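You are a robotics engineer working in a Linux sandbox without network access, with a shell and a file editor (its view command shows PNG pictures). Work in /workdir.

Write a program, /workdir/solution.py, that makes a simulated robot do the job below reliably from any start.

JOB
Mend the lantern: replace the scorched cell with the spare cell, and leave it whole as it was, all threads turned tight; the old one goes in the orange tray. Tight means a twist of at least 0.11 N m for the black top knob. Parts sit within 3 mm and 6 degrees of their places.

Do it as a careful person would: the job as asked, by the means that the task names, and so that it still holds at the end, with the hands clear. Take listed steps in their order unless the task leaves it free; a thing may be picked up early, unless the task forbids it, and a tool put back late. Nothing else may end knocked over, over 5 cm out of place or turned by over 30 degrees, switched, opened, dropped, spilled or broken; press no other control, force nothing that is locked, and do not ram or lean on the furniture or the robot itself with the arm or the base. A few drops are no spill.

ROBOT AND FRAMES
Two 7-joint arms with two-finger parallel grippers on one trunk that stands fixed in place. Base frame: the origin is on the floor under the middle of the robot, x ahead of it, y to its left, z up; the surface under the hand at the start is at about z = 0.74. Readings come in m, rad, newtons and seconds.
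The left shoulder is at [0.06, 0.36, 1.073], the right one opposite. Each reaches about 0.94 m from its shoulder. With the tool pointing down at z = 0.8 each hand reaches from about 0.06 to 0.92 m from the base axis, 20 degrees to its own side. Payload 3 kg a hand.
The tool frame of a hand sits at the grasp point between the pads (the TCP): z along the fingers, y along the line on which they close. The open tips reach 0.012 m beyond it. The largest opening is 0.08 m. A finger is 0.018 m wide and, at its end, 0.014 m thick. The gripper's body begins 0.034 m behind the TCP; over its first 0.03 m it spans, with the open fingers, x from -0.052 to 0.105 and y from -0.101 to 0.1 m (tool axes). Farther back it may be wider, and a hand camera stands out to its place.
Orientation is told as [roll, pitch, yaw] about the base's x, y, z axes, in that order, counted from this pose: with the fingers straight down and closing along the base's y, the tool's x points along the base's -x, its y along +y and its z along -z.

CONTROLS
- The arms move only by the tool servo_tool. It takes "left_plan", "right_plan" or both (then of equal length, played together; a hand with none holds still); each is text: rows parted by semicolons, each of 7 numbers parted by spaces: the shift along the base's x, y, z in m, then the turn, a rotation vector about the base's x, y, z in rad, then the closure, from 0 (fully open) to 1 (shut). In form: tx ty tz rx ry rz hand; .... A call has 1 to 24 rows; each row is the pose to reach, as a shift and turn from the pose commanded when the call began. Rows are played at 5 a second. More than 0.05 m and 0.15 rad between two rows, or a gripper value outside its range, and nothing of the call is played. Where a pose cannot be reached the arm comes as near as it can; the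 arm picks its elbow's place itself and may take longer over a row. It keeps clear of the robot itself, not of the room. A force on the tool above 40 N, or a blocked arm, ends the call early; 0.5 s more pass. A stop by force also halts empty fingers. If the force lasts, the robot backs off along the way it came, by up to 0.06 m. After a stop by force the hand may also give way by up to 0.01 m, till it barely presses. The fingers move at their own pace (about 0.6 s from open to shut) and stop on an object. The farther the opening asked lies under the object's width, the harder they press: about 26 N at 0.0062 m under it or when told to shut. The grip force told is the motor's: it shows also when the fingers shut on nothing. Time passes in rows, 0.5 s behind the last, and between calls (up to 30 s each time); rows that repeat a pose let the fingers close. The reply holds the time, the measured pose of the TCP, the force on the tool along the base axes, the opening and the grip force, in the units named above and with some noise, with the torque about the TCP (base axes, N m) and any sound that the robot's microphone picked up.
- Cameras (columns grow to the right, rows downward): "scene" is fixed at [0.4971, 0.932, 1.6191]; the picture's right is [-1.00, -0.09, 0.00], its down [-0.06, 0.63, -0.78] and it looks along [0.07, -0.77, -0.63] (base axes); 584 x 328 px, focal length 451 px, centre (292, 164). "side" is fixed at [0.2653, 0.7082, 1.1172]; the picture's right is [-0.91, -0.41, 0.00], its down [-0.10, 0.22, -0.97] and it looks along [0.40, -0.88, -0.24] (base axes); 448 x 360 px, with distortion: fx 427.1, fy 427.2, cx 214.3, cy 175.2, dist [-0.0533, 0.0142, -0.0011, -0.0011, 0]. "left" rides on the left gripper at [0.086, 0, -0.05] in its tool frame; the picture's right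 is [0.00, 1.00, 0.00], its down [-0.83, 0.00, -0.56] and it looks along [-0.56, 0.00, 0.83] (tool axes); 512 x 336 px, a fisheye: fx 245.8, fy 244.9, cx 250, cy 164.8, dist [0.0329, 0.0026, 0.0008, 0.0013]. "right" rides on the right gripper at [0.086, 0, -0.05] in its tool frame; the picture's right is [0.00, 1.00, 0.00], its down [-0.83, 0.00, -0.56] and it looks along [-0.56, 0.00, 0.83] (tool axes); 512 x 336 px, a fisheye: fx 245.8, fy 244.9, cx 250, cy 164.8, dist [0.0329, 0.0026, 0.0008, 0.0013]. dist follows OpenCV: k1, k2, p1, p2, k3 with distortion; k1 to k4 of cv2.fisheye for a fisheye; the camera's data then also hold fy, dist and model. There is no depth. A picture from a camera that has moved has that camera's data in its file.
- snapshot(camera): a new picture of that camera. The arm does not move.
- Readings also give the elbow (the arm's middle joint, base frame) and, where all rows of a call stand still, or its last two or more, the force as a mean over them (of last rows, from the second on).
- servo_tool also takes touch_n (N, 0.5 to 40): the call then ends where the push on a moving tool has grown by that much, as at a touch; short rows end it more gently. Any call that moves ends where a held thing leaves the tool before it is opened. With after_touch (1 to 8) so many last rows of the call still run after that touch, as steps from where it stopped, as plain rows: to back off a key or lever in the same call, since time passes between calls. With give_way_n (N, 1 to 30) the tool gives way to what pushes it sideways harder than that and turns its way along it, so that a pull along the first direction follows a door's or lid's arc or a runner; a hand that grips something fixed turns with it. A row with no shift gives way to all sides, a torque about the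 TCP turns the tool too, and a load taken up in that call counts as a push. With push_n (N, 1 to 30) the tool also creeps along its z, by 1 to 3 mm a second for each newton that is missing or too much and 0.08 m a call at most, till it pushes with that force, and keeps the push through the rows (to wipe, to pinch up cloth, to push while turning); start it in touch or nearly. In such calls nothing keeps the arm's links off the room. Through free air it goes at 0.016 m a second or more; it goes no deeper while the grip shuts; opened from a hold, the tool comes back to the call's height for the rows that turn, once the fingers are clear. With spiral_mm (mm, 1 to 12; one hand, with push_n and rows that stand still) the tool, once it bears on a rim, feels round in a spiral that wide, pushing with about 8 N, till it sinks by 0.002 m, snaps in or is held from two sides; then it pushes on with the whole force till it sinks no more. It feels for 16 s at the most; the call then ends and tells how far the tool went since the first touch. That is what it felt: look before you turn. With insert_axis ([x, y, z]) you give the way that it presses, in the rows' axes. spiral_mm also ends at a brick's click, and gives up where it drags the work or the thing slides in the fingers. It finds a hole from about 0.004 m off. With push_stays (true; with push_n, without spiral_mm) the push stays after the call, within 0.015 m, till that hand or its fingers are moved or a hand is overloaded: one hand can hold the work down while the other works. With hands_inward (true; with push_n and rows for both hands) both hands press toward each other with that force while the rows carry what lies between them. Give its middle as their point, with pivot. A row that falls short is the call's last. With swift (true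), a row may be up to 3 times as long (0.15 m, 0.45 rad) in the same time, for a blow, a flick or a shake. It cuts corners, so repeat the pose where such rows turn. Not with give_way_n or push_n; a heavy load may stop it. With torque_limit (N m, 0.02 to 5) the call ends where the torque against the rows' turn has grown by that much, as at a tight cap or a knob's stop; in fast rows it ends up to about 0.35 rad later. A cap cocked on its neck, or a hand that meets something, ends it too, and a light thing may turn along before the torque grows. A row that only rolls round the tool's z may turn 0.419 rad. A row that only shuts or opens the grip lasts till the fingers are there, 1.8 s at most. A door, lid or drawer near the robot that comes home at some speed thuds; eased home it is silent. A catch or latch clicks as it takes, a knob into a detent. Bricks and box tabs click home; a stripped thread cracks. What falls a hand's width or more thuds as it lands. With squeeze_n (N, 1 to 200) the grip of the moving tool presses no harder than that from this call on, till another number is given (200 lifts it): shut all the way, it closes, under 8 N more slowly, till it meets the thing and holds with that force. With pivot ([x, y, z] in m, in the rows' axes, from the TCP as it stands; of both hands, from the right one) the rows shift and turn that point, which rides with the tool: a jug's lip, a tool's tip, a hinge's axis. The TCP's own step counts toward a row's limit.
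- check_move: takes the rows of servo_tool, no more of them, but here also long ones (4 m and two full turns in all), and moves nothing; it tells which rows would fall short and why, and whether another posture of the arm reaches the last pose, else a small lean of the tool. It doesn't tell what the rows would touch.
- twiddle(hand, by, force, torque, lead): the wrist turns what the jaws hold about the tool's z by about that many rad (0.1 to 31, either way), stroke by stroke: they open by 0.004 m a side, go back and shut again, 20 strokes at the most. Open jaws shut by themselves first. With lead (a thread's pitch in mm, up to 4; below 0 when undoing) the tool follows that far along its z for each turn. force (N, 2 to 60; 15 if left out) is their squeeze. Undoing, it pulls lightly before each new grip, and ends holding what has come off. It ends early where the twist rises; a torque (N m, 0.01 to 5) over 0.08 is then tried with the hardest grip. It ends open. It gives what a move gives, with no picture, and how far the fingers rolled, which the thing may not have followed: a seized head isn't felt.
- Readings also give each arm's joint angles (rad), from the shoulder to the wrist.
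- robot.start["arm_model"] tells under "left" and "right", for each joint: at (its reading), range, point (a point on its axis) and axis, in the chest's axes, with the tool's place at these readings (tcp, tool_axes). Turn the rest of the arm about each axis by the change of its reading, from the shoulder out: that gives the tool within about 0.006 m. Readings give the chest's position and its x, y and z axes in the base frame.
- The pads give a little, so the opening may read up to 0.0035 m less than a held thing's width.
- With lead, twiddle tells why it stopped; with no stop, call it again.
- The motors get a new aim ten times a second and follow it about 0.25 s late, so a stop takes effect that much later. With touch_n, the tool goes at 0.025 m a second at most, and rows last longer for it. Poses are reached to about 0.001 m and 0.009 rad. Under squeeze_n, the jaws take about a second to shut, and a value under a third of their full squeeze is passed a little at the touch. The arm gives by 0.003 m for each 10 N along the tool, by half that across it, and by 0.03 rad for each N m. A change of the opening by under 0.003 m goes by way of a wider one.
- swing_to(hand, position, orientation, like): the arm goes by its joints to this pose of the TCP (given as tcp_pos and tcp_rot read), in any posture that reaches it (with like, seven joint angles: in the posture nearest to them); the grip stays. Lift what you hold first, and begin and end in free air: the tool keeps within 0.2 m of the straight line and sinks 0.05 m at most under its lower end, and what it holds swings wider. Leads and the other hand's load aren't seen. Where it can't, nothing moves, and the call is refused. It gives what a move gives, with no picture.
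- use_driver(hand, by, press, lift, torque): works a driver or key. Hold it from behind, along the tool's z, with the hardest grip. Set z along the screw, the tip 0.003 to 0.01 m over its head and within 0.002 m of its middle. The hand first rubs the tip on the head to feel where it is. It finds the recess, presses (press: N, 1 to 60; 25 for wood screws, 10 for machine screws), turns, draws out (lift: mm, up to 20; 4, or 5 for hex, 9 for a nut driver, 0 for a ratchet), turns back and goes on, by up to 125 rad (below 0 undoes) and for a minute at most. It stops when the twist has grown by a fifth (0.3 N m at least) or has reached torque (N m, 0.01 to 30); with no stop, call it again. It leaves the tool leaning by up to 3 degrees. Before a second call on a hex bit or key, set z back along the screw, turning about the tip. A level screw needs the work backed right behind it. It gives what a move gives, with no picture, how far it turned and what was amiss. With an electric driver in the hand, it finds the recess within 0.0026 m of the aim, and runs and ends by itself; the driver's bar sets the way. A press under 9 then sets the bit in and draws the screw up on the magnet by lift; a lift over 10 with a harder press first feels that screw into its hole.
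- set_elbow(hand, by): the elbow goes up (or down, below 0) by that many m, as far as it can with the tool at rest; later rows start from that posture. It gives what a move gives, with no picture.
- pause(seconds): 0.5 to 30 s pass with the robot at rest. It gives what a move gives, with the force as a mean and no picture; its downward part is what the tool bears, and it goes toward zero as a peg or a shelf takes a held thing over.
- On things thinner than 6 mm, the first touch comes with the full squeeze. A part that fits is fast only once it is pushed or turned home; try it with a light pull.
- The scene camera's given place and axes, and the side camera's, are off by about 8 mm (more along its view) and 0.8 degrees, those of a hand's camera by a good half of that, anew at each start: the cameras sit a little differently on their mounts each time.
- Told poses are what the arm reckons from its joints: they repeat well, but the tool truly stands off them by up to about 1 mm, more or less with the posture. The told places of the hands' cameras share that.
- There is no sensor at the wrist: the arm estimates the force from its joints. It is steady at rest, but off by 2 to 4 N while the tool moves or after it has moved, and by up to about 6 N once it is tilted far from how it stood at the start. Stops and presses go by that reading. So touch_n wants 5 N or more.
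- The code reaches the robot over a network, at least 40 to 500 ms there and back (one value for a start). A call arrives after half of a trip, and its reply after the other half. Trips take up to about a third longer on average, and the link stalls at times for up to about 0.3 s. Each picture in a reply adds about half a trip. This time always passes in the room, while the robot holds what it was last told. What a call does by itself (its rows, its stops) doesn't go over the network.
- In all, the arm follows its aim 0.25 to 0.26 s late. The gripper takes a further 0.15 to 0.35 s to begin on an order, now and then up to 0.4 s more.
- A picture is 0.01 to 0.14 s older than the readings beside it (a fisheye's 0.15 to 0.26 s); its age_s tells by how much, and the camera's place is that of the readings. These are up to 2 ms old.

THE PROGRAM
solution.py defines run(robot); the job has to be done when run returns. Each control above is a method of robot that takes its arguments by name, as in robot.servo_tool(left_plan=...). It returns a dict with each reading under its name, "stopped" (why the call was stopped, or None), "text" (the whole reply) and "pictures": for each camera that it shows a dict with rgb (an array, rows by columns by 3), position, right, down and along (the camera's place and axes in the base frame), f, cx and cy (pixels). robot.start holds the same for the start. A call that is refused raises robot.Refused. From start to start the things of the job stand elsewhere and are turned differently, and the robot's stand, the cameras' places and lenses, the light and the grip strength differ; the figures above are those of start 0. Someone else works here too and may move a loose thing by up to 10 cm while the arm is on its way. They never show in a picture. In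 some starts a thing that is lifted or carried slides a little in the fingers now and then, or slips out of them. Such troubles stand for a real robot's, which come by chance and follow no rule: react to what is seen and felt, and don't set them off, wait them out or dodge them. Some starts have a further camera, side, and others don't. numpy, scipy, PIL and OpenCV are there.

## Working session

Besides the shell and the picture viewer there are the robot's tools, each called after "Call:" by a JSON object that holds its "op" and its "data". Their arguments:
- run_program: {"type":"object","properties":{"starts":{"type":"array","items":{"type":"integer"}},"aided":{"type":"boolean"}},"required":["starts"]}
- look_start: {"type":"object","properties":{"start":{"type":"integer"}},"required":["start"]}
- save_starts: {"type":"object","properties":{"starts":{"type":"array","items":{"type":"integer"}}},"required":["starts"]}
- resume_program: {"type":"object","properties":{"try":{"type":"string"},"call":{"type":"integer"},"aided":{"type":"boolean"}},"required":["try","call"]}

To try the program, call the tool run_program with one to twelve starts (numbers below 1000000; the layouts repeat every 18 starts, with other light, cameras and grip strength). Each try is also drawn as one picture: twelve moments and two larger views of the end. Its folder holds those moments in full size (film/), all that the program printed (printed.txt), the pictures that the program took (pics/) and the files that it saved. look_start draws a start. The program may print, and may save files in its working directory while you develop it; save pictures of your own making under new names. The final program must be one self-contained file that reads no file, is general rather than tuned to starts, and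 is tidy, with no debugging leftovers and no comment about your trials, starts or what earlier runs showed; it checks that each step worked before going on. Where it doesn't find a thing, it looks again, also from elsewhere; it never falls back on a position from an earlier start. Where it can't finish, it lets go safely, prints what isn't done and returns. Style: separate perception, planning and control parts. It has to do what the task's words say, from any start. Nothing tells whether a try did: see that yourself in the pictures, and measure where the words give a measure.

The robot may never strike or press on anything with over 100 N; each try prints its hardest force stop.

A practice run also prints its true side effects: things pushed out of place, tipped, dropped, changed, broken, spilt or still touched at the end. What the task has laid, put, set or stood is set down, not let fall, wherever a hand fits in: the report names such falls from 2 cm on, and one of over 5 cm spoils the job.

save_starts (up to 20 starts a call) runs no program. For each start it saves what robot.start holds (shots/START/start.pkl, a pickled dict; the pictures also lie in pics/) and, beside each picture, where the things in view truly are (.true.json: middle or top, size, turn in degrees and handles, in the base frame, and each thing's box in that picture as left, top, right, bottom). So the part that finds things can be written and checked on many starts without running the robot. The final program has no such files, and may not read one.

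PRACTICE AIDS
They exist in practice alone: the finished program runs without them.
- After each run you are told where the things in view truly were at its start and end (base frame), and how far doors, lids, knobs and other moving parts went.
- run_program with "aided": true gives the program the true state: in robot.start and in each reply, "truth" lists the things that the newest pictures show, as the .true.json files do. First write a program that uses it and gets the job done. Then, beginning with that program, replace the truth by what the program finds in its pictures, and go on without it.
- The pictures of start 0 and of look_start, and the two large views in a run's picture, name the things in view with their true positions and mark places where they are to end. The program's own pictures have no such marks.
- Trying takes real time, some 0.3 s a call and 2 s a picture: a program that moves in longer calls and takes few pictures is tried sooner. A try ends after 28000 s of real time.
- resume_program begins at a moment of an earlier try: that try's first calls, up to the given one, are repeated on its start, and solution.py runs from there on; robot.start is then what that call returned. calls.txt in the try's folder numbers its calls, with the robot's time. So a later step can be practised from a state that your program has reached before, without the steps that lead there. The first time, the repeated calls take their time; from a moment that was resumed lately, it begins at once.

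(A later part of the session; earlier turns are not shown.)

Call:
{"op": "run_program", "data": {"starts": [247,248,249,250,251,252]}}

```text
start 247: the program ran to its end; ended at 910 s after 617 calls; force stops 0; side effects: none; picture: runs/050_start247/film.png
truly, at the start (base frame, m): green lantern foot middle [0.736, -0.012, 0.806], turned -56.0 degrees; spare cell middle [0.759, -0.19, 0.772], turned 156.0 degrees; lantern hood middle [0.751, -0.033, 0.809], turned -56.0 degrees; black top knob middle [0.751, -0.033, 0.874], turned -56.0 degrees; scrap top [0.83, 0.174, 0.744], turned -90.0 degrees; spare cell stand middle [0.73, -0.276, 0.752], turned -90.0 degrees
truly, at the end (base frame, m): green lantern foot middle [0.736, -0.013, 0.806], turned -56.0 degrees; spare cell middle [0.736, -0.044, 0.786], turned -154.0 degrees; lantern hood middle [0.751, -0.034, 0.809], turned -57.0 degrees; black top knob middle [0.751, -0.035, 0.874], turned 83.0 degrees; scorched cell middle [0.836, 0.172, 0.753], turned 76.0 degrees; scrap top [0.83, 0.174, 0.744], turned -90.0 degrees
The knob is tight: it took about 0.20 N m.
The lantern is mended.

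start 248: the program ran to its end; ended at 918 s after 592 calls; force stops 0; side effects: none; picture: runs/050_start248/film.png
truly, at the start (base frame, m): green lantern foot middle [0.658, -0.155, 0.806], turned -27.0 degrees; spare cell middle [0.555, -0.297, 0.772], turned -169.0 degrees; lantern hood middle [0.681, -0.166, 0.809], turned -27.0 degrees; black top knob middle [0.681, -0.166, 0.874], turned -27.0 degrees; scrap top [0.83, 0.074, 0.744], turned -90.0 degrees; spare cell stand middle [0.73, -0.376, 0.752], turned -90.0 degrees; orange tray middle [0.83, 0.074, 0.754], turned -90.0 degrees; lantern leaflet middle [0.927, -0.335, 0.873], turned -94.0 degrees
truly, at the end (base frame, m): green lantern foot middle [0.656, -0.156, 0.806], turned -28.0 degrees; spare cell middle [0.671, -0.183, 0.786], turned -55.0 degrees; lantern hood middle [0.679, -0.167, 0.809], turned -29.0 degrees; black top knob middle [0.679, -0.168, 0.874], turned 121.0 degrees; scorched cell middle [0.833, 0.075, 0.753], turned 100.0 degrees; scrap top [0.83, 0.074, 0.744], turned -90.0 degrees; copper link middle [0.505, 0.65, 0.745], turned -90.0 degrees; black terminal lug middle [0.58, 0.654, 0.76], turned -90.0 degrees
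The knob is tight: it took about 0.17 N m.
The lantern is mended.

start 249: the program ran to its end; ended at 860 s after 632 calls; force stops 0; side effects: none; picture: runs/050_start249/film.png
truly, at the start (base frame, m): green lantern foot middle [0.618, -0.232, 0.806], turned -86.0 degrees; spare cell middle [0.651, -0.385, 0.772], turned 28.0 degrees; lantern hood middle [0.62, -0.258, 0.809], turned -86.0 degrees; black top knob middle [0.62, -0.258, 0.874], turned -86.0 degrees; scrap top [0.813, -0.246, 0.744], turned -83.0 degrees
truly, at the end (base frame, m): green lantern foot middle [0.619, -0.232, 0.806], turned -86.0 degrees; spare cell middle [0.604, -0.258, 0.786], turned -55.0 degrees; lantern hood middle [0.621, -0.257, 0.809], turned -152.0 degrees; black top knob middle [0.621, -0.258, 0.874], turned 51.0 degrees; scorched cell middle [0.813, -0.239, 0.753], turned 179.0 degrees; scrap top [0.813, -0.246, 0.744], turned -83.0 degrees; copper link middle [0.505, 0.6, 0.745], turned -90.0 degrees; black terminal lug middle [0.58, 0.604, 0.76], turned -90.0 degrees
The knob is tight: it took about 0.26 N m.
The lantern is mended.

start 250: the program ran to its end; ended at 930 s after 598 calls; force stops 0; side effects: none; picture: runs/050_start250/film.png
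truly, at the start (base frame, m): green lantern foot middle [0.66, -0.302, 0.806], turned -61.0 degrees; spare cell middle [0.696, -0.148, 0.772], turned 129.0 degrees; lantern hood middle [0.672, -0.324, 0.809], turned -61.0 degrees; black top knob middle [0.672, -0.324, 0.874], turned -61.0 degrees; scrap top [0.83, -0.026, 0.744], turned -90.0 degrees
truly, at the end (base frame, m): green lantern foot middle [0.657, -0.302, 0.806], turned -63.0 degrees; spare cell middle [0.654, -0.333, 0.786], turned -177.0 degrees; lantern hood middle [0.669, -0.325, 0.809], turned -63.0 degrees; black top knob middle [0.669, -0.325, 0.874], turned 72.0 degrees; scorched cell middle [0.837, -0.027, 0.753], turned 73.0 degrees; scrap top [0.83, -0.026, 0.744], turned -90.0 degrees; copper link middle [0.505, 0.55, 0.745], turned -90.0 degrees; black terminal lug middle [0.58, 0.554, 0.76], turned -90.0 degrees; copper link middle [0.505, 0.66, 0.745], turned -90.0 degrees; red terminal lug middle [0.58, 0.651, 0.76], turned -90.0 degrees
The knob is tight: it took about 0.29 N m.
The lantern is mended.

start 251: the program ran to its end; ended at 924 s after 628 calls; force stops 0; side effects: none; picture: runs/050_start251/film.png
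truly, at the start (base frame, m): green lantern foot middle [0.706, -0.174, 0.806], turned -69.0 degrees; spare cell middle [0.779, -0.284, 0.772], turned 62.0 degrees; lantern hood middle [0.715, -0.199, 0.809], turned -69.0 degrees; black top knob middle [0.715, -0.199, 0.874], turned -69.0 degrees; scrap top [0.83, 0.074, 0.744], turned -90.0 degrees; spare cell stand middle [0.73, -0.376, 0.752], turned -90.0 degrees; orange tray middle [0.83, 0.074, 0.754], turned -90.0 degrees
truly, at the end (base frame, m): green lantern foot middle [0.707, -0.175, 0.806], turned -71.0 degrees; spare cell middle [0.699, -0.205, 0.786], turned 31.0 degrees; lantern hood middle [0.715, -0.199, 0.809], turned -156.0 degrees; black top knob middle [0.715, -0.199, 0.874], turned 58.0 degrees; scorched cell middle [0.834, 0.076, 0.753], turned 99.0 degrees; scrap top [0.83, 0.074, 0.744], turned -90.0 degrees; copper link middle [0.505, 0.65, 0.745], turned -90.0 degrees; black terminal lug middle [0.58, 0.654, 0.76], turned -90.0 degrees
The knob is tight: it took about 0.28 N m.
The lantern is mended.

start 252: the program ran to its end; ended at 919 s after 640 calls; force stops 0; side effects: none; picture: runs/050_start252/film.png
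truly, at the start (base frame, m): green lantern foot middle [0.567, -0.096, 0.806], turned -142.0 degrees; spare cell middle [0.67, 0.0, 0.772], turned -13.0 degrees; lantern hood middle [0.546, -0.113, 0.809], turned -142.0 degrees; black top knob middle [0.546, -0.113, 0.874], turned -142.0 degrees; scrap top [0.83, 0.174, 0.744], turned -90.0 degrees; spare cell stand middle [0.73, -0.276, 0.752], turned -90.0 degrees; orange tray middle [0.83, 0.174, 0.754], turned -90.0 degrees
truly, at the end (base frame, m): green lantern foot middle [0.565, -0.098, 0.806], turned -143.0 degrees; spare cell middle [0.534, -0.1, 0.786], turned -35.0 degrees; lantern hood middle [0.544, -0.114, 0.809], turned -143.0 degrees; black top knob middle [0.545, -0.113, 0.874], turned -9.0 degrees; scorched cell middle [0.837, 0.172, 0.753], turned 76.0 degrees; scrap top [0.83, 0.174, 0.744], turned -90.0 degrees
The knob is tight: it took about 0.25 N m.
The lantern is mended.
```

```bash
cd /workdir/dev; OMP_NUM_THREADS=1 python verify.py 050; cd ..; cmp solution.py runs/050_start252/solution.py && cmp solution.py runs/048_start235/solution.py && echo "final file = tested file"; tail -8 solution.py
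```

```text
final file = tested file

def run(robot):
    mender = Mender(robot)
    steps = mender.steps()
    while steps and mender.attempt(steps[0][1]):
        steps.pop(0)
    mender.retire()
    print('Not done: ' + '; '.join(name for name, _ in steps) + '.' if steps else 'The lantern is mended.')
```

View /workdir/v/verify050.png

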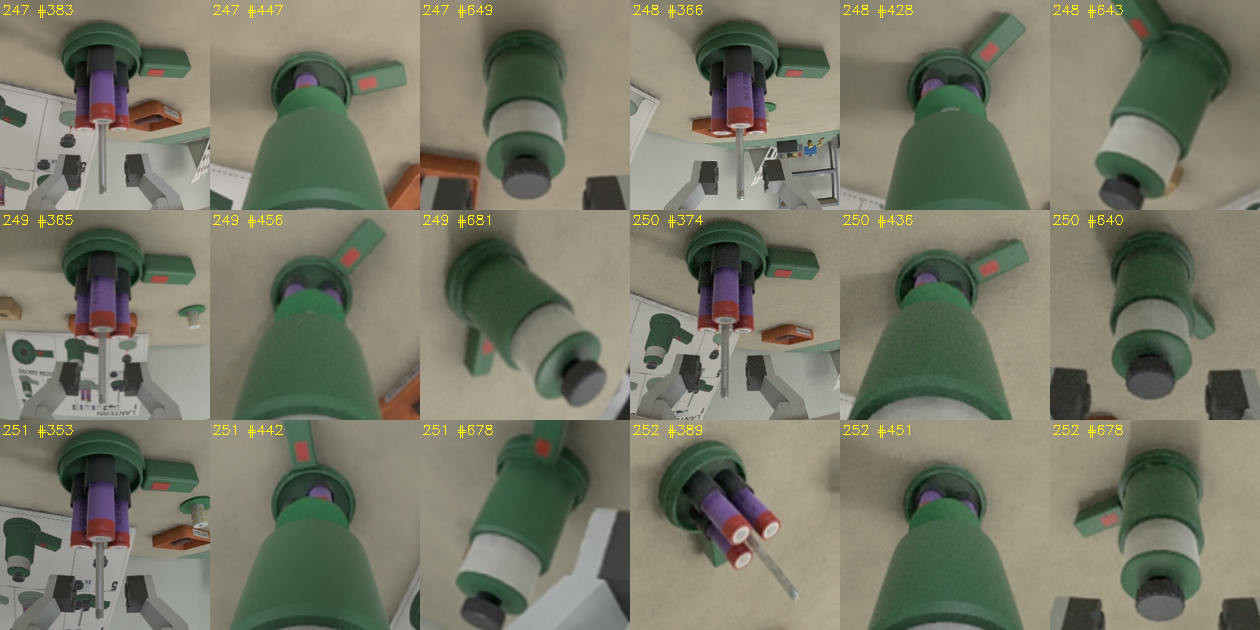

